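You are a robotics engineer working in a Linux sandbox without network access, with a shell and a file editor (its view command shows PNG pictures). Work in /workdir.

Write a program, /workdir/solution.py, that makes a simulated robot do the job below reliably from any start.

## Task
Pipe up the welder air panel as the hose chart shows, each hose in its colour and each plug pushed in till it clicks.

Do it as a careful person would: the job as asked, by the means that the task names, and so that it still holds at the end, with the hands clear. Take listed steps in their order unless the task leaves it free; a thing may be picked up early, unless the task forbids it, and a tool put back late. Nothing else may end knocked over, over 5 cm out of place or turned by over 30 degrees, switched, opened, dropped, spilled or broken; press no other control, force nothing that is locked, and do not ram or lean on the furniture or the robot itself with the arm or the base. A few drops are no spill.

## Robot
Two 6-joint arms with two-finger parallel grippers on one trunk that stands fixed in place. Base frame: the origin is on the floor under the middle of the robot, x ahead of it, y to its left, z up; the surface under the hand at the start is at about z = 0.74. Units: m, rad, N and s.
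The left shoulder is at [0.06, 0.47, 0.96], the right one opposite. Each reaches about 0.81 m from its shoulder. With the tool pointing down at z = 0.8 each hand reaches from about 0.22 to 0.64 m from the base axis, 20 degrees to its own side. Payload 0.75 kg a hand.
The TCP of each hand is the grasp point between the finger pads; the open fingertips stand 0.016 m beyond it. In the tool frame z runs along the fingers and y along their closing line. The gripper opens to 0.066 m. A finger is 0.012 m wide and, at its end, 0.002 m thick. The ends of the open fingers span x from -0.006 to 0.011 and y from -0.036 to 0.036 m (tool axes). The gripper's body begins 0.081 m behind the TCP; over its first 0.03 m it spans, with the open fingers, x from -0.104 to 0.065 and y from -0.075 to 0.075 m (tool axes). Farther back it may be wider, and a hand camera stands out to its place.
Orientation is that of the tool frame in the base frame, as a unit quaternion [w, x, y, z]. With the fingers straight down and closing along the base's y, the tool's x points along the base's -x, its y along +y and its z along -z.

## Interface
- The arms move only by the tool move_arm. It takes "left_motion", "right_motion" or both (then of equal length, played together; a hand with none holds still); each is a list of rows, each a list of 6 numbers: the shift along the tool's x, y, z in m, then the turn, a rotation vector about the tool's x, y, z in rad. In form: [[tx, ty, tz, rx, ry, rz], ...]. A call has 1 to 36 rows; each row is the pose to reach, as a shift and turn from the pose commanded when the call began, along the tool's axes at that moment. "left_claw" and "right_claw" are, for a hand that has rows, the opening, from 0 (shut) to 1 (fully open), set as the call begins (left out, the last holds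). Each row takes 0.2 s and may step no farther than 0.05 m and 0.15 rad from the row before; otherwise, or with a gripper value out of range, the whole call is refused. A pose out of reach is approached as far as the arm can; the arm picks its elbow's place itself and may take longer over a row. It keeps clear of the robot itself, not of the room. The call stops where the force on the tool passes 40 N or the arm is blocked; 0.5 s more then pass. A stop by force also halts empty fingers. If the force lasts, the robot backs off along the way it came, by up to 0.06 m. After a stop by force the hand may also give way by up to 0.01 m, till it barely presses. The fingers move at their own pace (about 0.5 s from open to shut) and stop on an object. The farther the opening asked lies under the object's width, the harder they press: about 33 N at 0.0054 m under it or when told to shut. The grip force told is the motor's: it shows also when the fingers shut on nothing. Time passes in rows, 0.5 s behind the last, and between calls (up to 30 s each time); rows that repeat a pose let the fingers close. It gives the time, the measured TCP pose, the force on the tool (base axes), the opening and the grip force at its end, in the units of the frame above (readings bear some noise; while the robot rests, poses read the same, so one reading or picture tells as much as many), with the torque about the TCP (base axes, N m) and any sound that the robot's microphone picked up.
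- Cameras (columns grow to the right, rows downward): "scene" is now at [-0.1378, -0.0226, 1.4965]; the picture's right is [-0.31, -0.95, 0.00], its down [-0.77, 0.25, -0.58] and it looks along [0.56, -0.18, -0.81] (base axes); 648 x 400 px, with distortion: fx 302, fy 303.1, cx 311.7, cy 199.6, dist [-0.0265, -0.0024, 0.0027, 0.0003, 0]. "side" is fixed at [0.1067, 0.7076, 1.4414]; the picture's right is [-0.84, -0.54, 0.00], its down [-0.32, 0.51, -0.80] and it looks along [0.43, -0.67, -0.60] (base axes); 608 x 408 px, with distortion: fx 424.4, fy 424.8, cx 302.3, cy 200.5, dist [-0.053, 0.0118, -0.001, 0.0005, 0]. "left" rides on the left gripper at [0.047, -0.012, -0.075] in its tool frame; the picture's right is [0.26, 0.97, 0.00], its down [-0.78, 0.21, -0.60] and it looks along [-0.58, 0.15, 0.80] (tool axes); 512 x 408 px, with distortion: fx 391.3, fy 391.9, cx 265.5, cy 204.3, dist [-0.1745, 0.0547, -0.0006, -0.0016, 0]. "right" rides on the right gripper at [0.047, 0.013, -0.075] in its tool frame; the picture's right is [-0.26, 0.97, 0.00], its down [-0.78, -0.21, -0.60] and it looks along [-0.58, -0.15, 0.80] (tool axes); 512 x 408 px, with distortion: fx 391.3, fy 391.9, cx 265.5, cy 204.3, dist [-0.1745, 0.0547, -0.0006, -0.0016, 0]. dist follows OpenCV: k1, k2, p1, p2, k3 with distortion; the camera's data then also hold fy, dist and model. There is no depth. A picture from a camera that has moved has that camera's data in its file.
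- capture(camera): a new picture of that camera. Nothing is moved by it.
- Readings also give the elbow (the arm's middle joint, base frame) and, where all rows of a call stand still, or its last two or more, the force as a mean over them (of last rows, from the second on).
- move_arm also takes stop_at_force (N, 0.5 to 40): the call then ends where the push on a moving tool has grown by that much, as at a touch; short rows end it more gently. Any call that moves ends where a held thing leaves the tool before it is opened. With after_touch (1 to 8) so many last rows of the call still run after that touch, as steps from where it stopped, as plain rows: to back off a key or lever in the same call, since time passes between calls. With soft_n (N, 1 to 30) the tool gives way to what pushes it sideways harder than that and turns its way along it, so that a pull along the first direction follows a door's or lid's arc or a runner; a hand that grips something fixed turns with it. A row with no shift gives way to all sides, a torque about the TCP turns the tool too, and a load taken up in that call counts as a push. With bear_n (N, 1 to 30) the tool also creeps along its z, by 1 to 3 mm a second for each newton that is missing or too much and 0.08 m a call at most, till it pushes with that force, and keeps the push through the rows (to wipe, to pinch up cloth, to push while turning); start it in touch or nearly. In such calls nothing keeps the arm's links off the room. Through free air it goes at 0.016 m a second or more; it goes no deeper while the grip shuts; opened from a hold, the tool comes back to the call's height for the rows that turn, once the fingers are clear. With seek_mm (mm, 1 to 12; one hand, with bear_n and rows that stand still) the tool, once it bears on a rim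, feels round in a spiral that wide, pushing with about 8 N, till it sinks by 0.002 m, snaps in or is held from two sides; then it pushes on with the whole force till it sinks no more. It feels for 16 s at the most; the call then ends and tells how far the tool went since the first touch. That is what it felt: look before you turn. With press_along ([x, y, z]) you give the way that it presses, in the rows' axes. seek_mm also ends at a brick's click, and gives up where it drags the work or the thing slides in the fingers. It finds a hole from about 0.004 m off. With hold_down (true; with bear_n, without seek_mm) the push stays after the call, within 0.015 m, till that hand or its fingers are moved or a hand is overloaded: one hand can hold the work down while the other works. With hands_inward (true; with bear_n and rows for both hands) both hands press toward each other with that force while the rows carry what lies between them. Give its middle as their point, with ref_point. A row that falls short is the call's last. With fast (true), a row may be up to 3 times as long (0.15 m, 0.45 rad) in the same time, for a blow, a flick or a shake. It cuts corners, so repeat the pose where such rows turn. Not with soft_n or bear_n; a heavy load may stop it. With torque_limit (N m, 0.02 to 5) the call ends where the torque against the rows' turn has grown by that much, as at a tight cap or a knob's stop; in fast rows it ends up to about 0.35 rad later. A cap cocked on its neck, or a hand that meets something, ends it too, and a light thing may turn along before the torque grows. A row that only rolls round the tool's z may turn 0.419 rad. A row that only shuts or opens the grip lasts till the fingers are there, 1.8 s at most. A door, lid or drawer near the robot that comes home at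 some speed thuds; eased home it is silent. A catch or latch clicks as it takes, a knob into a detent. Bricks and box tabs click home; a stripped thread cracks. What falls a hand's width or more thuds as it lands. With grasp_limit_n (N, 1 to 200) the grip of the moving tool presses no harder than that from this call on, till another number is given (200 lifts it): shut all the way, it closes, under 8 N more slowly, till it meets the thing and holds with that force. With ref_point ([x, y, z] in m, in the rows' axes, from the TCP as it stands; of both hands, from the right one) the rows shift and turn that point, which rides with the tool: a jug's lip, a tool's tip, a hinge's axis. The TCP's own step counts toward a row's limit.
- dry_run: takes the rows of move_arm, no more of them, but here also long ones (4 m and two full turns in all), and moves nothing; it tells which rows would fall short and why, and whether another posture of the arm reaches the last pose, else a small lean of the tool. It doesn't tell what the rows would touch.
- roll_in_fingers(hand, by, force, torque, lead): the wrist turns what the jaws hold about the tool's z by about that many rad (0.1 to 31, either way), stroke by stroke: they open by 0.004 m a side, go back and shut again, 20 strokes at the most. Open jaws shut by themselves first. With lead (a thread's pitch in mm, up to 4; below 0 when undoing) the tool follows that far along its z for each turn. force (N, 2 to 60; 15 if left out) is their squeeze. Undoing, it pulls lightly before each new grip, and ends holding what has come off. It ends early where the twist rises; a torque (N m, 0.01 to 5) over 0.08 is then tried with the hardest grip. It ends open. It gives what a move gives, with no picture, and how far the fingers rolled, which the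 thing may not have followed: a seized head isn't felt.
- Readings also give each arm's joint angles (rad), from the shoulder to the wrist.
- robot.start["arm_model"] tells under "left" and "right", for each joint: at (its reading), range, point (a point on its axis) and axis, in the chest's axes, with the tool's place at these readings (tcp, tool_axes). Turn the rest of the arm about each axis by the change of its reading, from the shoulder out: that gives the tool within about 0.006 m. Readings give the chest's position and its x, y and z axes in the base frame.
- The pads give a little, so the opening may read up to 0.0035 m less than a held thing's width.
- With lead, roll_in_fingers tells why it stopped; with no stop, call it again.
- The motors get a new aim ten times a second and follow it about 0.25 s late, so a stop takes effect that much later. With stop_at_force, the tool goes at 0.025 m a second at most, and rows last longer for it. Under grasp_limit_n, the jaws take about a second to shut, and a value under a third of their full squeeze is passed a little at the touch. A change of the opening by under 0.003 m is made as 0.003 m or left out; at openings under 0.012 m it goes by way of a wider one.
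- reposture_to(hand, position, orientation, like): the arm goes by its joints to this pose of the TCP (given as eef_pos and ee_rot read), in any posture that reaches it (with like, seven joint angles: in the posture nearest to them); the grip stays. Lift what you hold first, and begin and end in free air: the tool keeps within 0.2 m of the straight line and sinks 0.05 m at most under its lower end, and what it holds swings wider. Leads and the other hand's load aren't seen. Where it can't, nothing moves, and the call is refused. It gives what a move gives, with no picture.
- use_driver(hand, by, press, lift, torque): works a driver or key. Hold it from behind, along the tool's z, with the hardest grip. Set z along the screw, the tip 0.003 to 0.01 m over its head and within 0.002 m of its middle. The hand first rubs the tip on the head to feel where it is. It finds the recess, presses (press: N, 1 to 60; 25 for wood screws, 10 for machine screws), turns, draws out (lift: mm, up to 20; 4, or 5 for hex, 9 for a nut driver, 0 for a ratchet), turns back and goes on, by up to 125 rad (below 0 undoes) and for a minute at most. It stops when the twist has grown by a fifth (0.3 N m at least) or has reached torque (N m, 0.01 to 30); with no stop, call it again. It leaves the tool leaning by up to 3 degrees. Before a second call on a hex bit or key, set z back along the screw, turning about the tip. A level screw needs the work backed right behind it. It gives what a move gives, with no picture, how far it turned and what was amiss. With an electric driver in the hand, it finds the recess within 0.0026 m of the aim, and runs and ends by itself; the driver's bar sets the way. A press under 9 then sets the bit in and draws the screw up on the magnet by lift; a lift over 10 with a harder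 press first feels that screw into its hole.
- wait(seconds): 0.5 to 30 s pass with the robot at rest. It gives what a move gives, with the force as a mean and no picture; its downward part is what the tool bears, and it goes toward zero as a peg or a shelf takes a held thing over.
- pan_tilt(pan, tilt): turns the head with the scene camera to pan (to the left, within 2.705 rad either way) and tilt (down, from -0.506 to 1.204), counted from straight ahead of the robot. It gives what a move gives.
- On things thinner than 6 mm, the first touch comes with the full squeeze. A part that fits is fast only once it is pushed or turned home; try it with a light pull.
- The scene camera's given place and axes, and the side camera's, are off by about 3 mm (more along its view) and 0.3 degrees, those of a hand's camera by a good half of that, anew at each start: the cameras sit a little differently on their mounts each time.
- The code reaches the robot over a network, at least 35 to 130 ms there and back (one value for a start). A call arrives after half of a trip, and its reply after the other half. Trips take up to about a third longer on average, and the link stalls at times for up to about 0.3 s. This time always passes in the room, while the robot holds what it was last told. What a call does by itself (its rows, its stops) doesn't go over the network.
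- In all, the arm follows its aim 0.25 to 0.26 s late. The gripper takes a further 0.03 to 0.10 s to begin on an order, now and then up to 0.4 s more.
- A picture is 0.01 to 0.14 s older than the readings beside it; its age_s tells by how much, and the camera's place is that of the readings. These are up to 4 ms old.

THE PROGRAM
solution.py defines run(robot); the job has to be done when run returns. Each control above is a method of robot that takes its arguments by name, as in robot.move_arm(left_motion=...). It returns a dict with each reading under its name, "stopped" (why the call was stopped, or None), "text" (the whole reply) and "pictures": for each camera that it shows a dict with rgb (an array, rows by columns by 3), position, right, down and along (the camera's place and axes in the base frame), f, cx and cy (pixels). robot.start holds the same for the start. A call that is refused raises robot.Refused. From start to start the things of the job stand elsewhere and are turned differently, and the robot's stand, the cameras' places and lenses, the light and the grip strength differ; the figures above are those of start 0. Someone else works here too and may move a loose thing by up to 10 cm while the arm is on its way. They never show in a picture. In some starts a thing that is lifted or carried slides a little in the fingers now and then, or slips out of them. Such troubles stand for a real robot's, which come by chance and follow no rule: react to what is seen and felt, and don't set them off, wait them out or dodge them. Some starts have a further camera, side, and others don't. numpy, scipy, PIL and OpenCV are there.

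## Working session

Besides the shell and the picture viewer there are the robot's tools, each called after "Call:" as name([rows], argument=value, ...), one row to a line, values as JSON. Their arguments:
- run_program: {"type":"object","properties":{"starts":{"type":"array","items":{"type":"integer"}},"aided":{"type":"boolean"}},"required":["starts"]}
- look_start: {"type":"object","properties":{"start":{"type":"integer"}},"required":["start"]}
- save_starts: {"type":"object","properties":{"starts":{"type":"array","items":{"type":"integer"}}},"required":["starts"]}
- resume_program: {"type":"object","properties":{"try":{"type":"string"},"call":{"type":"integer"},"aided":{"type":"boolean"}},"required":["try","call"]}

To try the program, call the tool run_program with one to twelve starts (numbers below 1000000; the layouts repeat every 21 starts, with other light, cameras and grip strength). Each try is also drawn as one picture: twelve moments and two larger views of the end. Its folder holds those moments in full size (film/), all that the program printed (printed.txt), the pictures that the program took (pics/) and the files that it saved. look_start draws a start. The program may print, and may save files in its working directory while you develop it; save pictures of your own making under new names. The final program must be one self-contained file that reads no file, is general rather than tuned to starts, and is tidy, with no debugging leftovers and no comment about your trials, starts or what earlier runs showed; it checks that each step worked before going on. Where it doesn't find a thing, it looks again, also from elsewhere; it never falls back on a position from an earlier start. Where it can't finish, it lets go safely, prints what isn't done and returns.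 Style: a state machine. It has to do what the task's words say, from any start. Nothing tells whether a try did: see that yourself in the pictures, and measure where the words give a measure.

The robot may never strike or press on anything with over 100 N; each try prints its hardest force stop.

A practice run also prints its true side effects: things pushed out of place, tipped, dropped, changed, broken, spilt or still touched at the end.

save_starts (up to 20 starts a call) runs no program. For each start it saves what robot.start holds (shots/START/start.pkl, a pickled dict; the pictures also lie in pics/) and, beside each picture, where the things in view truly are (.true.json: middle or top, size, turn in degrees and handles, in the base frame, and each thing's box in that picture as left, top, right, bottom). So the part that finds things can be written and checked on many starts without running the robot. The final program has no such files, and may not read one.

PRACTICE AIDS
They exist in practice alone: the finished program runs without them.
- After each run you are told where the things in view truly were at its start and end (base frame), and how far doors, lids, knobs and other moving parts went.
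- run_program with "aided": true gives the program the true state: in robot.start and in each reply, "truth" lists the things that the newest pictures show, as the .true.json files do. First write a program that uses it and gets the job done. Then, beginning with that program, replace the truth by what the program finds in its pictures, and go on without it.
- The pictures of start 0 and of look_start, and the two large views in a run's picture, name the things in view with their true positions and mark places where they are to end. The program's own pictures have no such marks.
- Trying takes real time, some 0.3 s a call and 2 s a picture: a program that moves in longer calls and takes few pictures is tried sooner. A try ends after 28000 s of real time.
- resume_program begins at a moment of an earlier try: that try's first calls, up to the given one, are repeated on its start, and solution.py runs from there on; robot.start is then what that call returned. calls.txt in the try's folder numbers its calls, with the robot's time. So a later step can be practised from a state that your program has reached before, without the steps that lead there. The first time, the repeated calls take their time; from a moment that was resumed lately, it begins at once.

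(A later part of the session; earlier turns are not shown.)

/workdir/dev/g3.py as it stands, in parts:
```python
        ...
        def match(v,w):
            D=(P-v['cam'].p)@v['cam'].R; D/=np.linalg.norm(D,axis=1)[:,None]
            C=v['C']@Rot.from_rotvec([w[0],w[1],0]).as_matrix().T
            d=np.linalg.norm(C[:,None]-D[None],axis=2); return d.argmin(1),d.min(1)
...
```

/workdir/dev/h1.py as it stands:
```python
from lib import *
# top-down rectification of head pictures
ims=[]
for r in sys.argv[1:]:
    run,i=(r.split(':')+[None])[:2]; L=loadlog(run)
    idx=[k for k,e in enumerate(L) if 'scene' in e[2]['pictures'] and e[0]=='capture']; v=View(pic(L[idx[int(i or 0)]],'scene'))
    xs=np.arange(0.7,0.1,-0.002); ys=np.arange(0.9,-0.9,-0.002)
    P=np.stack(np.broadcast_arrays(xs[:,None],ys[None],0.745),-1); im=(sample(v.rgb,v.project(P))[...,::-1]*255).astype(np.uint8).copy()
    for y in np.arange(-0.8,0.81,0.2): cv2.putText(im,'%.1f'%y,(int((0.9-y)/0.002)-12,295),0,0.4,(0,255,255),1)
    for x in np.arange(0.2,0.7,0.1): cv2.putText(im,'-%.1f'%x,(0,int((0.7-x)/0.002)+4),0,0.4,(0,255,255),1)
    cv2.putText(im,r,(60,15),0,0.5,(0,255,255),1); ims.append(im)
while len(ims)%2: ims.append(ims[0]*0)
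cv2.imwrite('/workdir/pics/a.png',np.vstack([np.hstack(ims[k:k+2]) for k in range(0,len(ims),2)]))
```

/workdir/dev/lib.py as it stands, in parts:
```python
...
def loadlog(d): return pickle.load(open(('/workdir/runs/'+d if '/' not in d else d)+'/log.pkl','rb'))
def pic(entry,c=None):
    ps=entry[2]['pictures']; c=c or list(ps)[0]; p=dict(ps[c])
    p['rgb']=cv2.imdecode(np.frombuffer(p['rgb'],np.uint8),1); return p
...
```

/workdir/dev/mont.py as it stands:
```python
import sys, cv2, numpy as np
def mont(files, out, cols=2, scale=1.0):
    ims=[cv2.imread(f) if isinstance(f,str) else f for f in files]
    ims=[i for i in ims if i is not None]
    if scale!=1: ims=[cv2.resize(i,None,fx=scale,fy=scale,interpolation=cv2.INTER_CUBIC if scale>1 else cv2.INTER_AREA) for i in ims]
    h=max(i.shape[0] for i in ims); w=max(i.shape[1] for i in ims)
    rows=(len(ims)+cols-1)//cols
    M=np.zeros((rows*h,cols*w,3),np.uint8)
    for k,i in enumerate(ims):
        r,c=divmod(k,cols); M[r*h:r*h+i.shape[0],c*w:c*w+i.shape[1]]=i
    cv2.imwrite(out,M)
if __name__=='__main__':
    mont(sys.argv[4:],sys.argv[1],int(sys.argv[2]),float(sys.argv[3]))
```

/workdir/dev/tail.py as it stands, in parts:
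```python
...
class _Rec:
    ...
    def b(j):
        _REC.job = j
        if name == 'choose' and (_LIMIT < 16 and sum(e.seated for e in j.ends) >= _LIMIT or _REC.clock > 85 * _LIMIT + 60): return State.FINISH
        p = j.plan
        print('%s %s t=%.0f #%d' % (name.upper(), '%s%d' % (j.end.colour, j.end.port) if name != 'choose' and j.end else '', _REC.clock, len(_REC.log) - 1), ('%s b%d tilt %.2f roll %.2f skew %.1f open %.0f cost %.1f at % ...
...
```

```bash
cd /workdir/dev; python h1.py 014_start42 014_start42:-1 014_start44 014_start44:-1 014_start45 014_start45:-1 014_start52 014_start52:-1; python s4.py | cut -c1-110
```

```text
014.45  black5   R A  -94 -146 / -49 | B -104  -34 /  10 | ->  -29  127 /  29 FOOT
014.52  red2     R A -160   54 /  85 | B -208   38 / 125 | ->  -20   13 /  31 FOOT
012.27  yellow4    A  -43   17 /   1 | B  -44   65 /   0 | ->  -26   76 /  16 FOOT
014.44  green8   R A -135   74 /  -6 | B -131   94 / -18 | ->  -14   -0 /  -1 FOOT
014.48  green8   R A -137   78 /  -5 | B -134   99 / -17 | ->  -51   95 /  30 
014.47  green8   R A -139   83 /  -3 | B -134  103 / -15 | ->  -87  124 /  47 
014.44  red2       A  -67   60 /  11 | B  -76  107 /  11 | ->  -62  112 /  35 
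014.48  red2     R A  -59   70 /  14 | B  -67  108 /   8 | ->  -52  128 /  38 
014.52  red12    R A -140   90 /  -1 | B -136  108 / -14 | ->  -22  -41 / -43 FOOT
014.45  green10  R A  -23   24 /  13 | B -134  115 /  46 | ->  -95  152 /  71 
014.45  blue13     A -100   73 /  12 | B -111  120 /  12 | ->  -48  115 /  32 
014.47  blue13     A -173   75 /   5 | B -178  120 /   3 | -> -155  141 /  74 
014.49  blue0      A -174   74 / -16 | B -163  121 / -17 | ->  -98  134 /  54 
012.25  blue0      A -113   80 /  -8 | B -108  125 / -10 | ->  -53  137 /  38 
014.48  yellow7  R A -134  107 /  21 | B -140  125 /   8 | ->  -85  148 /  53 
012.28  yellow7    A  -38   78 /   2 | B  -38  126 /   1 | ->  -47   93 /  25 
014.49  yellow7    A  -38   78 /   0 | B  -38  126 /   1 | ->  -28   58 /  10 FOOT
014.46  blue0      A -113   79 /  -8 | B -107  128 /  -9 | ->  -66  145 /  43 
014.51  green8   R A -127   83 /  -5 | B -123  133 /  -5 | -> -121  160 /  67 
014.50  blue0      A  -53   88 /  12 | B  -64  135 /  12 | ->  -62  106 /  37 
014.42  blue13     A -118   92 /  14 | B -131  138 /  14 | ->  -33  106 /  26 FOOT
014.49  blue13     A  -91   94 /  15 | B -105  138 /  15 | ->  -85  132 /  46 
012.30  yellow7    A  -76  114 /  24 | B  -83  140 /  15 | ->  -86  133 /  50 
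014.46  green8   R A -182  161 /  96 | B -205  141 /  78 | -> -213  179 / 126 
014.43  yellow7    A  -85   95 /  -0 | B  -86  143 /   0 | ->  -76  118 /  42 
014.42  yellow7    A -161  105 /  39 | B -185  144 /  35 | ->  -63  113 /  39 
014.52  green8   R A -133  123 /   7 | B -131  144 /  -4 | ->  -25   -8 / -31 FOOT
014.52  yellow7  R A -141  117 /   4 | B -139  144 /  -7 | -> -118  142 /  58 
014.46  yellow7  R A -134   95 /   1 | B -133  145 /   1 | -> -101  136 /  55 
014.53  blue13     A  -41    8 /  -3 | B -137  145 /  51 | ->  -94  127 /  49 
014.43  black5   R A -143  127 /  -8 | B -139  146 / -20 | ->  -44   95 /  30 
014.53  green8   R A -134  112 /   3 | B -138  147 /  -4 | ->  -45   91 /  26 
012.27  blue0      A -114   99 /   1 | B -115  148 /   0 | ->  -55   98 /  34 
014.42  green8   R A -126  105 /   2 | B -126  148 /   0 | ->  -90  152 /  50 
014.51  red2     R A -114   84 /  -7 | B -108  148 /  -2 | ->  -48  128 /  38 
014.50  yellow4  R A -140  127 /   5 | B -138  149 /  -6 | -> -115  150 /  63 
014.47  red2     R A -137  132 /   4 | B -133  151 /  -8 | ->  -94  133 /  52 
014.49  red2     R A -137  134 /   5 | B -136  154 /  -7 | ->  -88  131 /  48 
014.51  yellow9    A  -70  124 / -33 | B  -64  155 /  -4 | ->  -27   43 /  52 FOOT
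014.44  yellow7    A -120  118 /  18 | B -133  156 /  14 | -> -101  139 /  57 
014.42  blue3    R A -230   92 / -74 | B -166  158 / -17 | -> -104   94 /  84 
014.49  green8   R A -136  137 /  14 | B -140  159 /   3 | ->  -28   53 /   4 FOOT
014.51  yellow7    A  -74  115 /  31 | B  -97  160 /  32 | ->  -75  120 /  43 
014.47  blue0    R A -137  142 /  -1 | B -133  161 / -13 | ->  -49   91 /  30 
014.48  blue13     A  -29  142 /  28 | B  -35  165 /  16 | ->  -83  134 /  45 
014.43  green8   R A -130  147 /  -1 | B -130  170 / -12 | ->  -83  142 /  53 
014.46  black5     A -130  125 /  -1 | B -130  173 /  -1 | -> -116  169 /  63 
014.44  black5     A -137  140 /   9 | B -143  177 /   3 | ->  -71  115 /  42 
014.53  blue3    R A -104  158 /  17 | B -112  178 /   1 | ->  -77  164 /  50 
014.53  red2     R A -129  157 /   8 | B -131  179 /  -2 | -> -122  157 /  63 
014.43  blue13     A  -41  132 /   5 | B  -45  180 /   5 | ->  -27   18 / -14 FOOT
014.49  yellow9  R A -140  164 /  -1 | B -137  183 / -13 | ->  -28   34 /  -3 FOOT
014.51  black5     A -114  145 /  34 | B -147  184 /  35 | ->  -28   98 /  22 FOOT
012.30  black5     A -115  144 /  34 | B -150  185 /  36 | ->  -64  132 /  42 
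014.53  black5     A  -90  145 /  16 | B -102  185 /  13 | ->  -49  -72 / -61 
012.28  black5     A  -72  150 /  -1 | B  -68  186 /  -7 | ->  -29   76 /  17 FOOT
014.52  yellow9  R A -136  138 /   2 | B -138  186 /   2 | -> -125  152 /  70 
014.43  yellow9  R A -143  158 /  -1 | B -138  187 / -11 | -> -107  151 /  60 
014.42  black5     A  -55  141 /  -4 | B  -54  189 /  -7 | ->  -35  119 /  28 FOOT
014.52  black5     A  -45  142 /   2 | B  -46  190 /   3 | ->  -90  150 /  54 
014.48  yellow9    A -135  158 / -19 | B -134  192 /  13 | -> -128   98 /  96 
014.45  yellow9    A -137  152 /  16 | B -149  194 /  12 | ->  -31   89 /  22 FOOT
014.53  yellow9    A  -99  150 / -25 | B  -80  194 / -26 | -> -114  152 /  63 
014.48  black5     A  -49  149 /   5 | B  -53  197 /   5 | ->  -27   25 /  -7 FOOT
014.47  black5     A -114  123 /  -8 | B -117  199 /   1 | ->  -35  116 /  28 FOOT
014.49  black5     A  -76  151 /  -0 | B  -77  199 /  -1 | ->  -28   59 /   6 FOOT
014.45  yellow7  R A -123   87 / -12 | B -144  202 /  18 | -> -117  143 /  62 
014.44  yellow9    A -121  168 /   3 | B -122  203 /  -3 | ->  -51   97 /  34 
014.45  red12    R A -142  184 / -14 | B -139  203 / -26 | ->  -27    8 / -21 FOOT
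014.50  red2     R A -135  189 /  16 | B -138  207 /   4 | ->  -78  121 /  43 
014.47  yellow9    A  -73  171 / -35 | B  -65  211 /   1 | ->  -79  107 /  38 
014.46  yellow9    A -132  167 /  -2 | B -134  215 /  -0 | -> -142  157 /  73 
014.44  blue13     A  -97  108 /   8 | B -140  217 /  37 | ->  -50  153 /  38 
014.42  yellow9    A  -44  172 /  -0 | B  -45  220 /   0 | ->  -23   30 /  -9 FOOT
014.47  yellow4  R A -136  123 /  -2 | B -144  222 /  20 | -> -159  223 /  73 
014.51  blue3    R A -141  204 /  -3 | B -139  223 / -15 | ->  -29   77 /  21 FOOT
014.49  red12    R A -138  206 /  -6 | B -131  234 / -15 | ->  -26   42 /  -1 FOOT
014.48  blue3    R A -142  157 / -11 | B -137  242 /  -1 | ->  -67  150 /  44 
014.50  black5   R A -132  206 /   4 | B -137  245 /   0 | ->  -27  -53 / -40 FOOT
014.48  red12    R A -128  233 /   1 | B -126  251 / -12 | -> -113  151 /  59 
014.53  red12    R A -132  227 / -50 | B -109  263 / -20 | -> -156  121 / 100 
014.53  yellow7  R A -113  153 /  -1 | B -128  265 /  23 | -> -137  168 /  75 
014.52  blue13   R A -133  237 /   3 | B -132  269 /  -5 | -> -133  148 /  66 
014.44  red12    R A -133  271 /  85 | B -150  275 /  71 | -> -147  197 /  80 
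014.47  red12    R A -148  260 /  17 | B -191  305 /  60 | ->  -88   98 /  73 
014.44  blue3    R A  -91  331 /  33 | B -111  343 /  61 | -> -154  119 / 101 
```

View /workdir/pics/a.png

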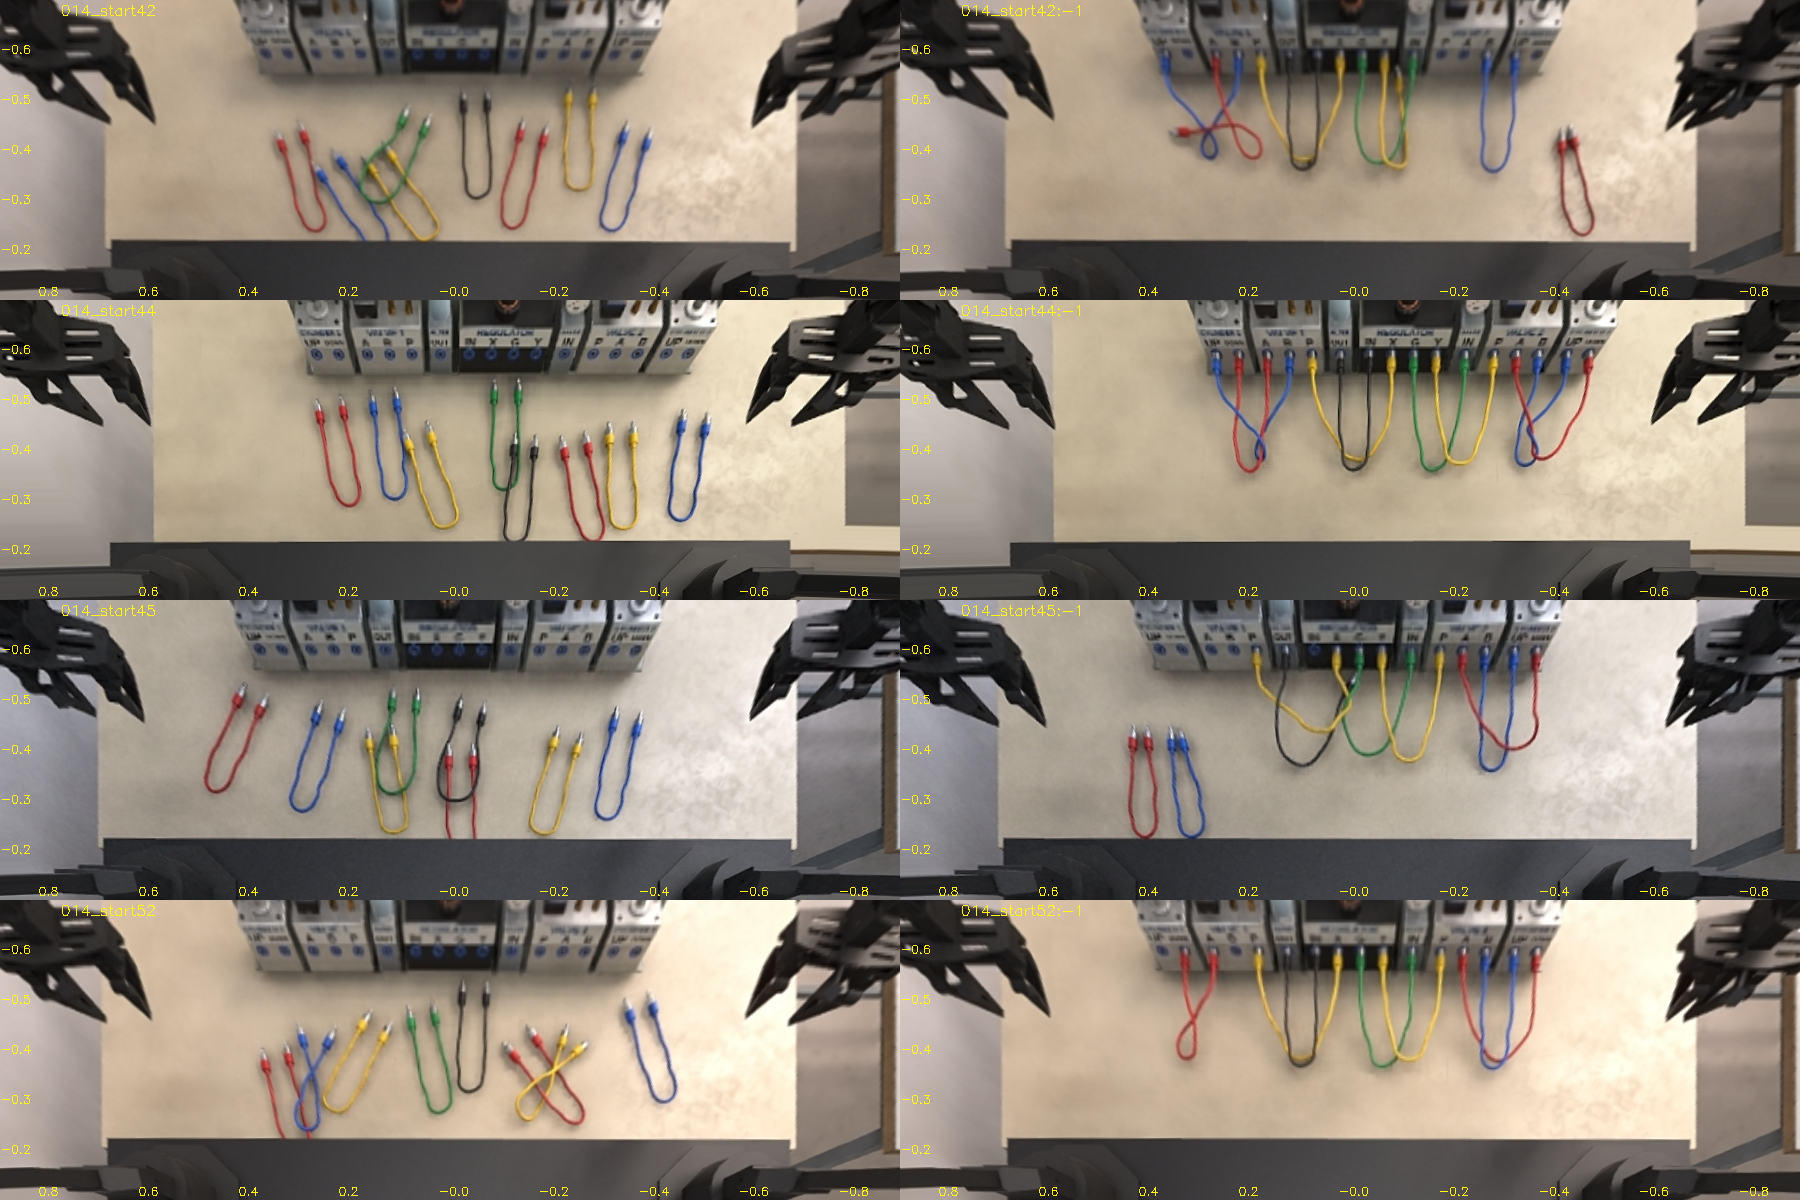

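```bash
cd /workdir/dev; cat > t1.py <<'E'
import re,sys,collections
for run in sys.argv[1:]:
    T=collections.Counter(); N=collections.Counter(); last=None
    for l in open('/workdir/runs/%s/trace.txt'%run):
        m=re.match(r'([A-Z_]+) \S* ?t=(\d+)',l)
        if m:
            if last: T[last[0]]+=int(m.group(2))-last[1]; N[last[0]]+=1
            last=(m.group(1),int(m.group(2)))
    print(run,last[1],' '.join('%s %d/%d'%(k.lower(),v,N[k]) for k,v in T.most_common()))
E
python t1.py 014_start44 014_start47 014_start48 014_start49 014_start53; python tr.py 014_start49 | sed 's/\]o0/]/; s/ \[[0-9]* [a-z]* [-0-9.]* s[0-9.]*\]//g' | cut -c1-170; grep -A14 -m2 '^GRASP' ../runs/016_start7/trace.txt | cut -c1-160
```

```text
014_start44 904 grasp 190/24 approach 156/28 find 104/32 align 103/17 release 71/19 push 61/19 carry 60/18 insert 57/20 relay 36/3 survey 24/1 inspect 22/1 set_down 15/2 read 5/1 choose 0/54 recover 0/1
014_start47 1198 grasp 268/35 approach 208/40 find 161/48 align 100/16 relay 94/8 push 92/21 release 74/21 carry 63/17 insert 52/21 survey 25/1 set_down 25/3 inspect 21/1 recover 9/4 read 6/1 choose 0/76
014_start48 1133 grasp 240/31 approach 211/35 find 150/44 relay 96/8 align 92/17 push 74/20 release 74/20 carry 67/18 insert 52/20 survey 26/1 inspect 24/1 set_down 19/2 read 5/1 recover 3/4 choose 0/69
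014_start49 985 grasp 192/26 find 176/35 approach 161/27 align 93/16 release 65/17 push 64/17 relay 61/5 carry 55/16 insert 52/17 survey 22/1 inspect 21/1 recover 10/5 set_down 8/1 read 5/1 choose 0/57
014_start53 1353 grasp 272/35 find 253/53 approach 242/41 align 96/16 carry 93/23 relay 87/7 set_down 73/9 release 65/19 push 61/18 insert 49/18 survey 24/1 inspect 20/1 recover 13/11 read 5/1 choose 0/86

red2 t=40 #21 l 0.00 c0.0 at [-76 308 7]/-24/-0 s1.01 leash 97 >[-140 445 8] g4.6
red15 t=80 #41 r 0.00 c0.0 at [-141 -124 8]/1/1 s0.96 leash 97 >[-140 -485 8] g4.8
green10 t=118 #60 r 0.25 c2.7 at [-122 30 8]/6/1 s0.96 leash 97 >[-140 -115 8] g5.1
yellow9 t=149 #78 r 0.00 c0.0 at [-110 -220 8]/10/0 s0.94 leash 97 >[-140 -285 8] g4.6
yellow7 t=184 #97 l 0.55 c0.0 at [-38 99 8]/0/0 s0.97 >[-47 121 8] g14.7 {-0.3,-0.0>16.9 f41/16!}
yellow4 t=220 #129 l 0.65 c0.4 at [-27 79 8]/10/-0 s0.94 g14.7 {1.1,-0.5>16.6 f32/14!}
red2 t=278 #176 l 0.00 c0.0 at [-94 385 8]/-83/2 s1.01 leash 97 >[-140 445 8] g0.0
 !t=278 #176 grasp: the fingers closed to 0.0 mm
red1 t=306 #196 l 0.00 c0.0 at [-93 382 9]/-92/1 s1.03 leash 97 >[-140 445 8] g4.6
blue0 t=338 #214 l 0.55 r0.06 c2.3 at [-174 277 7]/16/2 s1.00 >[-40 261 8] g14.7 {0.3,-0.8>16.5 f24/13!}
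blue3 t=372 #244 l 0.65 r-0.06 c1.4 at [-99 217 8]/-54/-0 s0.95 g15.0 {0.7,-0.7>17.0 f32/13!}
black5 t=411 #274 l 0.55 c0.2 at [-76 -34 8]/0/0 s0.84 >[-71 -13 8] g14.7 {0.6,0.1>17.8 f41/15!}
black6 t=447 #305 l 0.65 c2.8 at [-27 58 8]/-6/0 s0.79 g14.7 {0.3,-0.7>17.1 f41/15!}
green8 t=484 #336 l 0.75 r-0.12 o21 c5.9 at [-136 -158 8]/-14/1 s0.92 >[-55 -131 8] g14.7 {-0.6,-1.0>14.7 f24/15!}
green10 t=524 #367 r 0.65 r0.06 k0.2 o32 c1.8 at [-26 -74 7]/-4/1 s0.94 g14.7 {0.7,-0.6>17.3 f41/14!}
yellow9 t=561 #398 r 0.65 o21 c6.5 at [-140 -227 9]/1/0 s0.88 >[-63 -183 8] g14.3 {0.9,-0.1>16.2 f41/15!}
yellow11 t=599 #431 r 0.65 o21 c4.9 at [-27 -97 8]/3/-0 s0.98 g0.0
 !t=599 #431 grasp: the fingers closed to 0.0 mm
yellow11 t=618 #444 r 0.65 c23.4 at [-25 -98 7]/5/1 s0.63 g5.5
 !t=618 #444 grasp: the fingers closed to 5.5 mm
yellow11 t=670 #474 r 0.25 c25.4 at [-27 -103 8]/2/0 s0.69 leash 85 g4.8
 SET_DOWN yellow11 t=678 #482
yellow11 t=692 #489 r 0.55 c2.6 at [-63 -169 8]/-26/-1 s0.98 g14.7 {-0.2,-0.1>16.6 f32/15!}
blue13 t=725 #519 r 0.55 c0.1 at [-91 -349 8]/-15/-0 s0.97 >[-48 -355 8] g14.7 {-0.5,-0.3>16.6 f32/15!}
blue14 t=760 #550 r 0.55 c0.3 at [-84 -388 8]/-46/-0 s0.98 g14.7 {0.7,-0.1>17.0 f32/12!}
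red12 t=796 #582 r b-1 0.75 c3.2 at [-138 -419 8]/6/0 s0.85 >[-71 -343 8] g14.3 {0.2,1.0>16.0 f24/16!}
red15 t=834 #614 r 0.65 c24.0 at [-26 -255 8]/1/1 s0.95 g14.7 {1.9,-0.9>15.1 f41/20 STOP}
 !t=859 #628 release: the hand did not arrive
 !t=869 #628 find: the arm was stopped: stopped (right hand): the held thing left the tool; the commanded pose 
red15 t=877 #649 r 0.55 r-0.24 c0.7 at [-13 -351 49]/1/0 s0.83 g14.7 {?,?>17.7 f37/14!}
red2 t=902 #668 l b-1 0.75 o21 c7.2 at [-137 389 7]/5/0 s0.96 >[-55 365 8] g14.7 {-2.3,-0.1>15.9 f41/13!}
red1 t=939 #700 l 0.55 r-0.06 k-0.2 o32 c6.7 at [-87 387 7]/49/1 s0.98 g15.0 {-0.6,-0.5>16.2 f32/13!}
 INSPECT  t=964 #725 [2 
GRASP red1 t=12 #10 l b1 tilt 0.12 roll 0.00 skew 0.0 open 27 cost 0.0 at [-57 351 7]/-24/0 s0.92
    move l [481 404 774] err [1.4 -0.7 3.0] F [-7 2 6] gap 27.0 q [0.13 0.51 1.88 0.07 0.62 -0.35]
    feel err [5.4 -1.1 7.8] z 774.7 F [-10 2 13]
    grip gap 0.0 force 25.6
grasp, red plug for port 2: the fingers closed to 0.0 mm
RECOVER red1 t=16 #14 
    grip gap 23.9 force 0.0
    move l [480 405 880] err [-1.1 1.7 -2.2] F [-0 0 -6] gap 23.9 q [0.12 0.28 1.83 0.07 0.88 -0.35]
CHOOSE
FIND red1 t=20 #16 
    move l [376 411 911] err [0.3 0.4 0.0] F [7 -1 -2] gap 66.0 q [0.18 0.00 2.09 0.01 1.03 -0.03]
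  #18 look rings [0, 1, 2] 
      *1 red [-57 352 7]/-24/-0 s0.94   TRUE d[-3.8 0.0 -0.6] yaw -24 pitch 0
       2 red [-77 308 8]/-23/1 s0.98   TRUE d[-3.2 0.1 -0.5] yaw -24 pitch 0
       0 blue [-180 283 8]/27/-3 s0.58   TRUE d[-6.5 5.4 -0.0] yaw 16 pitch 0
--
GRASP red1 t=25 #20 l b1 tilt 0.12 roll 0.00 skew 0.0 open 27 cost 0.0 at [-57 351 7]/-24/-0 s0.90
    move l [481 404 774] err [0.4 -0.6 3.0] F [-9 2 6] gap 27.0 q [0.13 0.50 1.88 0.08 0.61 -0.36]
    feel err [5.3 -1.3 8.0] z 774.8 F [-13 2 14]
    grip gap 0.0 force 26.1
grasp, red plug for port 2: the fingers closed to 0.0 mm
RECOVER red1 t=29 #24 
    grip gap 23.9 force 0.1
    move l [481 405 880] err [-0.6 1.1 -0.5] F [0 -0 -6] gap 23.9 q [0.13 0.28 1.83 0.06 0.88 -0.34]
CHOOSE
FIND red1 t=33 #26 
    move l [381 388 911] err [0.8 0.7 0.2] F [9 -2 -2] gap 66.0 q [0.24 0.04 2.05 0.02 1.04 0.34]
  #28 look rings [0, 1] 
      *1 red [-57 352 8]/-23/0 s0.94   TRUE d[-3.6 0.0 -0.5] yaw -24 pitch 0
       2 red [-77 308 7]/-23/1 s0.98   TRUE d[-3.0 0.1 -0.6] yaw -24 pitch 0
CHOOSE
```

```bash
cd /workdir/dev; cat > s5.py <<'E'
import re,glob,sys,numpy as np
P={0:3,3:0,1:2,2:1,4:7,7:4,5:6,6:5,8:10,10:8,9:11,11:9,12:15,15:12,13:14,14:13}
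for f in sorted(glob.glob('/workdir/runs/%s_start*/trace.txt'%sys.argv[1])):
    n=f.split('runs/')[1].split('/')[0].replace('_start','.'); pend=None; cand=None; known={}
    for l in open(f):
        m=re.match(r'GRASP (\D+)(\d+) t=(\d+) #\d+ (\w) b(\S+) tilt (\S+) .*skew (\S+) .* at \[(\S+) (\S+) (\S+)\]/(\S+)/.*leash (\d+) land \[(\S+) (\S+)',l)
        if l.startswith('GRASP') and pend:
            L=pend['L']; lane=min(np.arange(-500,510,40),key=lambda y:abs(abs(y-L)-25)); s=np.sign(lane-L)
            g=sorted(pend['seen'].values(),key=lambda v:-s*v[1])
            print('%s %-8s %s tilt %s k%4s l%3s from %4.0f %4.0f/%4.0f lane %4d s%+d |'%(n,pend['name'],pend['hand'],pend['tilt'],pend['skew'],pend['leash'],*pend['a'],lane,s),' | '.join('%4.0f %4.0f /%4.0f'%(v[0],s*(v[1]-lane),s*v[2]) for v in g)); pend=None
        if m: cand=dict(name=m.group(1)+m.group(2),port=int(m.group(2)),hand=m.group(4),tilt=m.group(6),skew=m.group(7),leash=m.group(12),a=[float(m.group(k)) for k in (8,9,11)],L=float(m.group(14)),seen={})
        if l.startswith('RELAY'): pend=cand
        m=re.match(r'\s+\*?(\d+) (\w+) \[(\S+) (\S+) (\S+)\]/(\S+)/(\S+) s(\S+)',l)
        if m and pend and int(m.group(1)) in (pend['port'],P[pend['port']]): pend['seen'][int(m.group(1))]=[float(m.group(k)) for k in (3,4,6)]
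E
python s5.py 014
```

```text
014.42 red2     l tilt 0.00 k 0.0 l109 from -121  296/  21 lane  420 s-1 |  -95  143 /  24 | -109   33 /   4
014.42 blue3    l tilt 0.00 k 0.0 l121 from -171  223/  35 lane  460 s-1 | -150   56 /   2
014.42 red15    r tilt 0.00 k 0.0 l 97 from -113 -140/ -13 lane -460 s+1 | -136   40 /   6 | -129   16 /  17
014.42 green10  r tilt 0.25 k 0.4 l103 from  -91   48/  -5 lane -140 s-1 | -127   28 /  -1 | -127  -15 /   1
014.42 red2     l tilt 0.00 k 0.0 l 91 from -130  141/-111 lane  500 s-1 | -140   67 /  39 | -140   39 /   8
014.43 red2     l tilt 0.00 k 0.0 l 97 from  -78  372/  10 lane  420 s-1 | -137   29 /  -4 | -134   10 /   7
014.43 red2     l tilt 0.00 k 0.0 l 91 from -137  391/   4 lane  420 s-1 | -139   28 /  -3 | -138  -11 /   1
014.43 red15    r tilt 0.00 k 0.0 l 97 from -104 -168/   3 lane -500 s-1 | -139   43 / -13 | -138   24 /  -1
014.43 green8   r tilt 0.25 k 0.0 l 97 from  -91   27/   7 lane -140 s-1 | -135   36 / -17 | -136   17 /  -6
014.43 black5   r tilt 0.00 k 0.0 l 97 from -131  -21/   7 lane  -60 s+1 | -141   43 /   7 | -135   18 /  16
014.43 black5   r tilt 0.00 k 0.0 l 97 from -141  -17/   7 lane  -60 s+1 | -143   50 /   8 | -139   31 /  20
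014.43 yellow9  r tilt 0.00 k 0.0 l 91 from -198 -225/  37 lane -260 s+1 | -143   39 /   1 | -138   10 /  11
014.44 blue3    l tilt 0.00 k 0.0 l121 from  -52  208/   9 lane  420 s-1 | -114  -11 /  -2 | -126  -30 / -28
014.44 red12    r tilt 0.00 k 0.0 l 79 from -141 -176/  12 lane -460 s-1 | -136   36 /   6 | -133  -16 /   4
014.44 green8   r tilt 0.00 k 0.0 l 97 from  -37   11/   1 lane -140 s+1 | -138   45 /   7 | -132   25 /  18
014.45 red2     l tilt 0.00 k 0.0 l 97 from  -73  369/ -25 lane  420 s-1 | -138   30 /  -4 | -134   10 /   8
014.45 red2     l tilt 0.00 k 0.0 l 97 from -138  390/   4 lane  420 s-1 | -139   24 /  -6 | -138   -5 /   2
014.45 red15    r tilt 0.00 k 0.0 l 97 from -173   -1/   1 lane -460 s+1 | -144   62 /  14 | -140   44 /  27
014.45 green8   l tilt 0.25 k 0.0 l 97 from  -51  148/  22 lane -100 s+1 | -145   46 /  31 | -125  -30 /   9
014.45 blue0    l tilt 0.00 k 0.0 l103 from  -84  257/ -13 lane  300 s+1 | -139   44 /   3 | -138   23 /  14
014.45 yellow7  l tilt 0.00 k 0.0 l103 from -114  123/ -12 lane  140 s-1 | -139   30 /   1 | -134   -6 /   6
014.45 green10  r tilt 0.00 k 0.0 l 97 from -115 -131/  11 lane -140 s-1 | -136   24 /   3 | -135  -79 / -29
014.45 black6   r tilt 0.25 k 0.0 l 73 from  -41 -226/ -37 lane   20 s-1 | -101   32 / -23 | -141  -54 / -39
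014.45 black5   l tilt 0.00 k 0.0 l 91 from -141   74/  39 lane  260 s+1 | -127   54 /  27 | -138   28 /   4
014.46 red1     l tilt 0.00 k 0.0 l 97 from  -95  383/   2 lane  420 s+1 | -135   30 /   3 | -130   -9 /   7
014.46 red15    r tilt 0.00 k 0.0 l103 from -118 -102/   3 lane -420 s+1 | -121   26 /   2 | -121  -38 /  -0
014.46 green8   l tilt 0.00 k 0.0 l109 from  -77  163/  -1 lane -140 s+1 | -206  -21 / -73 | -183  -41 / -92
014.46 yellow4  l tilt 0.00 k 0.0 l109 from -143  116/ -16 lane  140 s-1 | -134   24 /  -1 | -133  -26 /  -1
014.47 red2     l tilt 0.00 k 0.0 l 97 from -123  326/   7 lane  420 s-1 | -139   31 /  -4 | -137   10 /   6
014.47 red2     l tilt 0.00 k 0.0 l 97 from -139  389/   4 lane  420 s-1 | -138   32 /  -4 | -136   14 /   9
014.47 red12    r tilt 0.00 k 0.0 l 97 from  -64 -128/  12 lane -460 s+1 | -143   -1 / -11 | -192  -56 / -61
014.47 yellow4  l tilt 0.00 k 0.0 l 97 from -162  159/  14 lane  100 s+1 | -154   70 /  21 | -177  -32 / -22
014.47 green8   r tilt 0.00 k 0.0 l 97 from  -48   33/   4 lane -140 s+1 | -141   36 /   5 | -135   16 /  17
014.47 yellow4  r tilt 0.00 k 0.0 l 97 from -169   61/ -22 lane   20 s+1 | -137   29 /   4 | -144  -71 / -20
014.47 blue0    l tilt 0.00 k 0.0 l 97 from -135  283/   1 lane  180 s+1 | -140   26 /  -0 | -136    7 /  11
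014.47 blue0    l tilt 0.00 k 0.0 l 97 from -140  206/  -0 lane  180 s+1 | -137   29 /   1 | -133   10 /  13
014.48 red2     l tilt 0.00 k 0.0 l 97 from -168  325/ -18 lane  420 s-1 | -138   28 /  -4 | -135    9 /   7
014.48 red2     l tilt 0.00 k 0.0 l 97 from -138  392/   4 lane  420 s-1 |  -99   62 /  -6
014.48 yellow4  l tilt 0.00 k 0.0 l103 from  -43  107/   0 lane  140 s+1 | -140   39 /   6 | -135   20 /  17
014.48 red15    r tilt 0.00 k 0.0 l 97 from -125 -172/ -17 lane -460 s-1 | -127    4 / -12 | -129  -15 /   0
014.48 green10  r tilt 0.00 k 0.0 l103 from -135   50/ -12 lane -140 s+1 | -140   41 /   6 | -135   20 /  18
014.48 yellow4  l tilt 0.00 k 0.0 l 97 from -139  178/   6 lane  100 s+1 | -140   46 /   9 | -135   30 /  27
014.48 blue3    l tilt 0.00 k 0.0 l 97 from -114  204/   0 lane  500 s-1 | -137   36 /   0 | -136   19 /  13
014.48 blue0    l tilt 0.00 k 0.0 l 91 from -196  450/ -30 lane  420 s+1 | -137   35 /  -1 | -142  -50 / -11
014.49 red2     l tilt 0.00 k 0.0 l 97 from  -76  308/ -24 lane  420 s-1 | -130   32 /  -3 | -139  -51 / -14
014.49 red15    r tilt 0.00 k 0.0 l 97 from -141 -124/   1 lane -460 s+1 | -139   41 /   7 | -132   13 /  16
014.49 green10  r tilt 0.25 k 0.0 l 97 from -122   30/   6 lane -140 s-1 | -140   39 /   3 | -136   18 /  14
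014.49 yellow9  r tilt 0.00 k 0.0 l 97 from -110 -220/  10 lane -260 s+1 | -140   33 /   1 | -138   15 /  14
014.49 red1     l tilt 0.00 k 0.0 l 97 from  -93  382/ -92 lane  420 s-1 | -137   30 /  -6 | -135   10 /   6
014.50 red1     l tilt 0.00 k 0.0 l 97 from  -80  428/  12 lane  420 s+1 | -140   41 /   6 | -136   23 /  17
014.50 red15    r tilt 0.00 k 0.0 l115 from  -92 -211/  -9 lane -420 s-1 |  -92   75 /  -1 |  -91   28 /  -4
014.50 green10  r tilt 0.00 k 0.0 l 85 from  -62   59/ -11 lane -140 s-1 | -128   48 / -15 | -129   29 /  -2
014.50 black6   r tilt 0.00 k 0.0 l 97 from  -68  -73/ -18 lane -100 s-1 | -137   28 /   1 | -134  -11 /   4
014.50 yellow4  r tilt 0.00 k 0.0 l103 from -168  142/  11 lane   20 s+1 | -140   24 /  -5 | -138    2 /   6
014.51 red2     l tilt 0.00 k 0.0 l 97 from -178  332/ -18 lane  420 s-1 | -137   33 /  -2 | -134   15 /  10
014.51 red2     l tilt 0.00 k 0.0 l 97 from -137  387/   2 lane  420 s-1 | -132   58 /  -5 | -132   41 /  10
014.51 blue3    l tilt 0.00 k 0.0 l 97 from -126  205/   3 lane  460 s-1 | -142   42 /   3 | -140   23 /  15
014.51 red15    r tilt 0.00 k 0.0 l 97 from  -94 -163/  20 lane -460 s-1 | -132   27 /  17
014.51 green8   r tilt 0.00 k 0.0 l109 from -113   82/ -14 lane -140 s+1 | -136   37 /   2 | -134    5 /   9
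014.51 red15    r tilt 0.00 k 0.0 l 97 from -130 -488/ -17 lane -420 s-1 | -137   13 / -10 | -138   -6 /   1
014.51 blue14   r tilt 0.00 k 0.0 l 97 from  -80 -301/  22 lane -500 s-1 | -136   25 /  -5 | -136  -17 /  -3
014.51 red12    r tilt 0.00 k 0.0 l121 from -181 -392/  22 lane -380 s-1 | -138   43 /   1 | -135   25 /  14
014.52 red2     l tilt 0.00 k 0.0 l 67 from -170  325/   8 lane  420 s-1 | -155   85 /  44 | -136   35 /   6
014.52 blue0    l tilt 0.00 k 0.0 l 97 from -133  243/ -21 lane  500 s-1 | -141   27 /  -4 | -140    7 /   8
014.52 blue14   r tilt 0.00 k 0.0 l 97 from  -66 -403/  18 lane -500 s-1 | -134   23 /  -5 | -136   -9 /   2
014.52 red15    r tilt 0.00 k 0.0 l121 from -162 -123/  40 lane -340 s+1 | -141   37 /   1 | -136   19 /  14
014.52 yellow4  l tilt 0.00 k 0.0 l 97 from -101  169/ -30 lane  140 s+1 | -140   25 /  -7 | -141   -3 /   5
014.52 yellow9  r tilt 0.00 k 0.0 l 97 from -153 -269/ -77 lane -220 s-1 | -140   29 /   1 | -137  -20 /   2
014.52 green8   r tilt 0.25 k 0.0 l109 from  -87   30/  13 lane -140 s-1 | -141   29 /  -3 | -137    6 /   8
014.52 red2     l tilt 0.00 k 0.0 l 61 from -122  404/   1 lane  380 s+1 | -149   68 /  42 | -134   37 /   4
014.53 red12    r tilt 0.00 k 0.0 l115 from  -49 -116/ -14 lane -500 s+1 | -133   30 /   3 | -136  -47 /  -6
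014.53 green10  r tilt 0.00 k 0.0 l103 from -150   31/   2 lane -140 s-1 | -139   28 /  -4 | -135   -7 /   2
014.53 blue3    l tilt 0.00 k 0.0 l 97 from -151  221/  25 lane  420 s-1 | -138   44 / -10 | -142   23 /   2
014.53 red2     l tilt 0.00 k 0.0 l 97 from -137  319/  10 lane  460 s-1 | -136   46 / -11 | -138   26 /   1
014.53 yellow7  l tilt 0.00 k 0.0 l 97 from -320  126/-165 lane  220 s-1 | -140   46 /   8 | -138  -71 / -18
014.53 yellow7  l tilt 0.00 k 0.0 l115 from -151  342/  23 lane  220 s+1 |  -76  134 /  19 |  -87   47 /  17
014.53 yellow4  l tilt 0.00 k 0.0 l 79 from  -78  359/  22 lane  220 s+1 | -128   66 /  23 | -113  -46 /  -1
```

```bash
cd /workdir/dev; python tr.py 014_start50 0 760 | sed 's/\]o0/]/; s/ \[[0-9]* [a-z]* [-0-9.]* s[0-9.]*\]//g' | cut -c1-150; grep -h '^GRASP' ../runs/01[24]_start*/trace.txt | grep -c 'open 21'; cat cr.py
```

```text
red1 t=39 #21 l 0.00 c0.0 at [-80 428 7]/12/1 s0.99 leash 97 >[-140 395 8] g5.3
red15 t=69 #40 r 0.00 c0.4 at [-92 -211 7]/-9/1 s0.99 leash 115 >[-140 -395 8] g4.8
green10 t=102 #58 r 0.00 c2.0 at [-62 59 6]/-11/0 s0.97 leash 85 >[-140 -115 8] g4.7
blue0 t=137 #77 l 0.55 r0.06 c0.8 at [-53 263 7]/-12/1 s0.97 >[-50 252 8] g14.5 {-1.3,0.4>16.0 f24/14!}
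blue3 t=170 #109 l 0.55 r0.12 k0.2 o32 c3.6 at [-61 244 7]/-37/0 s0.97 g15.0 {0.2,-0.1>16.6 f32/15!}
black6 t=215 #142 r 0.00 c0.0 at [-68 -73 6]/-18/0 s0.92 leash 97 >[-140 -75 8] g4.6
yellow4 t=246 #161 r 0.00 c0.0 at [-168 142 8]/11/1 s0.96 leash 103 >[-140 -5 8] g4.6
yellow4 t=279 #179 l 0.55 r-0.06 o21 c3.5 at [-140 44 8]/-5/0 s0.99 >[-55 61 8] g14.9 {-0.0,-1.4>15.1 f32/15!}
yellow7 t=319 #211 r 0.45 r0.12 c2.4 at [-113 18 7]/-63/-0 s0.99 g14.6 {0.6,-0.2>15.6 f41/17 STOP}
yellow7 t=354 #244 r 0.65 c0.2 at [-15 21 51]/-0/-2 s0.82 g14.6 <#252   heard:!> {?,?>15.4 f27/-1}
black5 t=375 #259 r 0.65 c1.7 at [-132 -89 7]/-4/1 s0.79 >[-71 -13 8] g14.6 {-1.3,0.1>17.9 f41/14!}
black6 t=426 #298 r 0.85 r-0.12 o21 c11.5 at [-27 170 8]/40/-0 s0.86 g0.0
 !t=426 #298 grasp: the fingers closed to 0.0 mm
black6 t=444 #309 r 0.25 c5.4 at [-30 181 7]/48/1 s0.85 leash 97 g5.2
 SET_DOWN black6 t=452 #318 <#319 stop r9>
black6 t=474 #333 r 0.25 c2.3 at [-30 129 7]/33/-1 s0.80 leash 73 g4.7
 SET_DOWN black6 t=482 #341 <#342 stop r11> <#343   heard: thud>
black6 t=496 #350 r 0.65 c2.9 at [-29 79 7]/5/1 s0.78 g14.9 {0.6,-0.5>15.7 f41/12} [none]
black6 t=528 #380 r 0.65 c0.4 at [-15 62 49]/1/0 s0.74 g14.6 <#387 stop r3>
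 !t=534 #380 align: the move was stopped
black6 t=544 #394 r 0.65 c0.4 at [-21 63 49]/0/1 s0.81 g14.3 {?,?>16.9 f37/16 STOP!}
green8 t=568 #412 r 0.65 r-0.12 o21 c6.2 at [-126 -170 7]/2/3 s0.90 >[-63 -141 8] g15.6
 !t=568 #412 grasp: the fingers closed to 15.6 mm
green10 t=627 #445 r 0.00 c1.1 at [-184 -246 8]/147/-1 s0.57 leash 73 >[-140 -165 8] g0.0
 !t=627 #445 grasp: the fingers closed to 0.0 mm
 !t=641 #456 approach: the plug is not where it was x2
green10 t=678 #468 r 0.00 c7.0 at [-270 -303 7]/76/-3 s0.90 leash 67 >[-140 -115 8] g0.0
 !t=678 #468 grasp: the fingers closed to 0.0 mm
 !t=684 #493 find: the plug was not found x2
35
from lib import *
# usage: cr.py cols run:idx ...   crops around the fingertips
ims=[]
for a in sys.argv[2:]:
    run,i=a.split(':'); L=loadlog(run); im=pic(L[int(i)])['rgb'][...,::-1]
    im=(np.clip(im/255*1.25,0,1)**0.8*255).astype(np.uint8); cv2.putText(im,a,(5,22),0,0.6,(0,255,255),2); ims.append(cv2.resize(im,(400,319),interpolation=cv2.INTER_AREA))
c=int(sys.argv[1])
while len(ims)%c: ims.append(ims[0]*0)
cv2.imwrite('/workdir/pics/a.png',np.vstack([np.hstack(ims[k:k+c]) for k in range(0,len(ims),c)]))
```

```bash
cd /workdir/dev; awk '/^GRASP green8 t=568/,/^GRASP green10 t=627/' ../runs/014_start50/trace.txt | head -40 | cut -c1-150; grep -B12 '^GRASP green8 t=568' ../runs/014_start50/trace.txt | cut -c1-150; python - <<'E'
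from lib import *
L=loadlog('014_start50'); print([i for i in range(405,450) if L[i][0]=='capture'])
E
```

```text
GRASP green8 t=568 #412 r b1 tilt 0.65 roll -0.12 skew 0.0 open 21 cost 6.2 at [-126 -170 7]/2/3 s0.90 land [-63 -141 8]/-39/0 s0.00 over 0
    move r [398 -271 771] err [-0.4 0.4 1.1] F [-4 -4 4] gap 21.0 q [0.80 0.45 2.30 -1.71 0.51 2.33]
    feel err [1.7 -0.7 1.1] z 767.3 F [-4 -3 5]
    feel err [-0.0 0.5 -0.4] z 762.7 F [-4 -3 4]
    feel err [-0.3 -0.2 -0.5] z 760.7 F [-6 -3 5]
    feel err [1.4 1.1 1.4] z 761.1 F [-4 -3 7]
    feel err [0.6 1.6 2.6] z 760.8 F [-7 -3 15]
    move r [410 -271 761] err [0.5 0.9 1.0] F [2 3 -8] gap 21.0 q [0.77 0.50 2.27 -1.81 0.51 2.39]
    grip gap 15.6 force 32.5
grasp, green plug for port 9: the fingers closed to 15.6 mm
RECOVER green8 t=576 #420 
    grip gap 23.6 force 0.1
    move r [358 -266 880] err [-0.7 0.3 -2.2] F [2 -0 -7] gap 23.6 q [0.91 0.06 2.37 -1.15 0.61 1.76]
CHOOSE  t=579 #422 
FIND green10 t=579 #422 
    move r [308 -283 910] err [0.3 -1.1 -0.1] F [-6 -5 -2] gap 65.5 q [0.65 -0.03 2.13 0.02 1.01 0.63]
  #424 look rings [9, 10, 11, 12, 13, 14, 15] 
       13 blue [-89 -294 7]/-15/2 s0.95  
       9 yellow [-194 -225 8]/28/4 s0.93  
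       8 green [-207 -154 8]/17/-7 s0.75  
    move r [277 -270 910] err [1.0 0.1 -2.3] F [6 5 -2] gap 65.5 q [0.74 -0.07 2.19 0.02 1.00 0.22]
  #426 look rings [8, 9, 10, 11, 12] 
       14 blue [-102 -341 8]/-15/1 s0.78  
       9 yellow [-195 -225 8]/27/1 s0.96  
       8 green [-272 -77 8]/58/-2 s0.85  
      *10 green [-184 -247 8]/147/-1 s0.57  
    move r [296 -300 910] err [-1.1 -0.6 -2.4] F [5 3 -4] gap 65.5 q [0.63 -0.08 2.20 0.02 1.00 1.10]
  #428 look rings [12, 13, 14, 15] 
       13 blue [-90 -294 7]/-15/2 s0.97  
       14 blue [-102 -340 7]/-14/1 s0.96  
       9 yellow [-194 -225 8]/27/4 s0.94  
       11 yellow [-171 -259 8]/32/3 s0.74  
CHOOSE  t=590 #428 
FIND green8 t=590 #428 
    move r [255 -201 913] err [1.4 -2.0 -1.0] F [-5 -7 -2] gap 65.5 q [0.94 0.03 2.05 0.01 1.03 0.83]
  #430 look rings [8, 9, 10, 11, 12, 13] 
    move r [260 -191 913] err [-0.2 -0.6 -0.9] F [-5 -8 -2] gap 65.5 q [0.95 0.06 2.01 0.02 1.05 0.29]
  #432 look rings [8, 9] 
       9 yellow [-194 -225 8]/26/0 s0.87  
    move r [276 -211 913] err [1.4 -0.3 -1.5] F [4 7 -3] gap 65.5 q [0.88 0.05 2.03 0.02 1.04 1.35]
    move r [304 -255 910] err [0.2 0.5 -0.8] F [5 7 -4] gap 66.0 q [0.73 0.02 2.08 0.01 1.02 0.71]
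  #410 look rings [9, 10, 11, 12, 13, 14, 15] 
       13 blue [-90 -294 8]/-14/1 s0.71  
       9 yellow [-196 -221 8]/30/3 s0.95  
      *8 green [-129 -169 8]/2/1 s0.96  
       10 green [-128 -188 8]/15/2 s0.94  
CHOOSE  t=562 #410 
APPROACH green8 t=562 #410 
    move r [379 -269 791] err [-0.3 0.2 1.7] F [-5 -4 4] gap 33.0 q [0.84 0.35 2.34 -1.53 0.51 2.18]
  #412 look rings [11, 12] 
      *8 green [-126 -170 7]/2/3 s0.90  
       10 green [-127 -189 8]/15/2 s0.94  
GRASP green8 t=568 #412 r b1 tilt 0.65 roll -0.12 skew 0.0 open 21 cost 6.2 at [-126 -170 7]/2/3 s0.90 land [-63 -141 8]/-39/0 s0.00 over 0
[410, 412, 424, 426, 428, 430, 432, 434, 436, 438, 440, 442, 445]
```

```bash
cd /workdir/dev; python - <<'E'
from lib import *
L=loadlog('014_start50'); ims=[]
for i in (412,424,430):
    im=pic(L[i])['rgb'][...,::-1]; im=(np.clip(im/255*1.25,0,1)**0.8*255).astype(np.uint8); ims.append(cv2.resize(im,None,fx=1.2,fy=1.2))
cv2.imwrite('/workdir/pics/a.png',np.hstack(ims))
E
```

```text
(no output)
```

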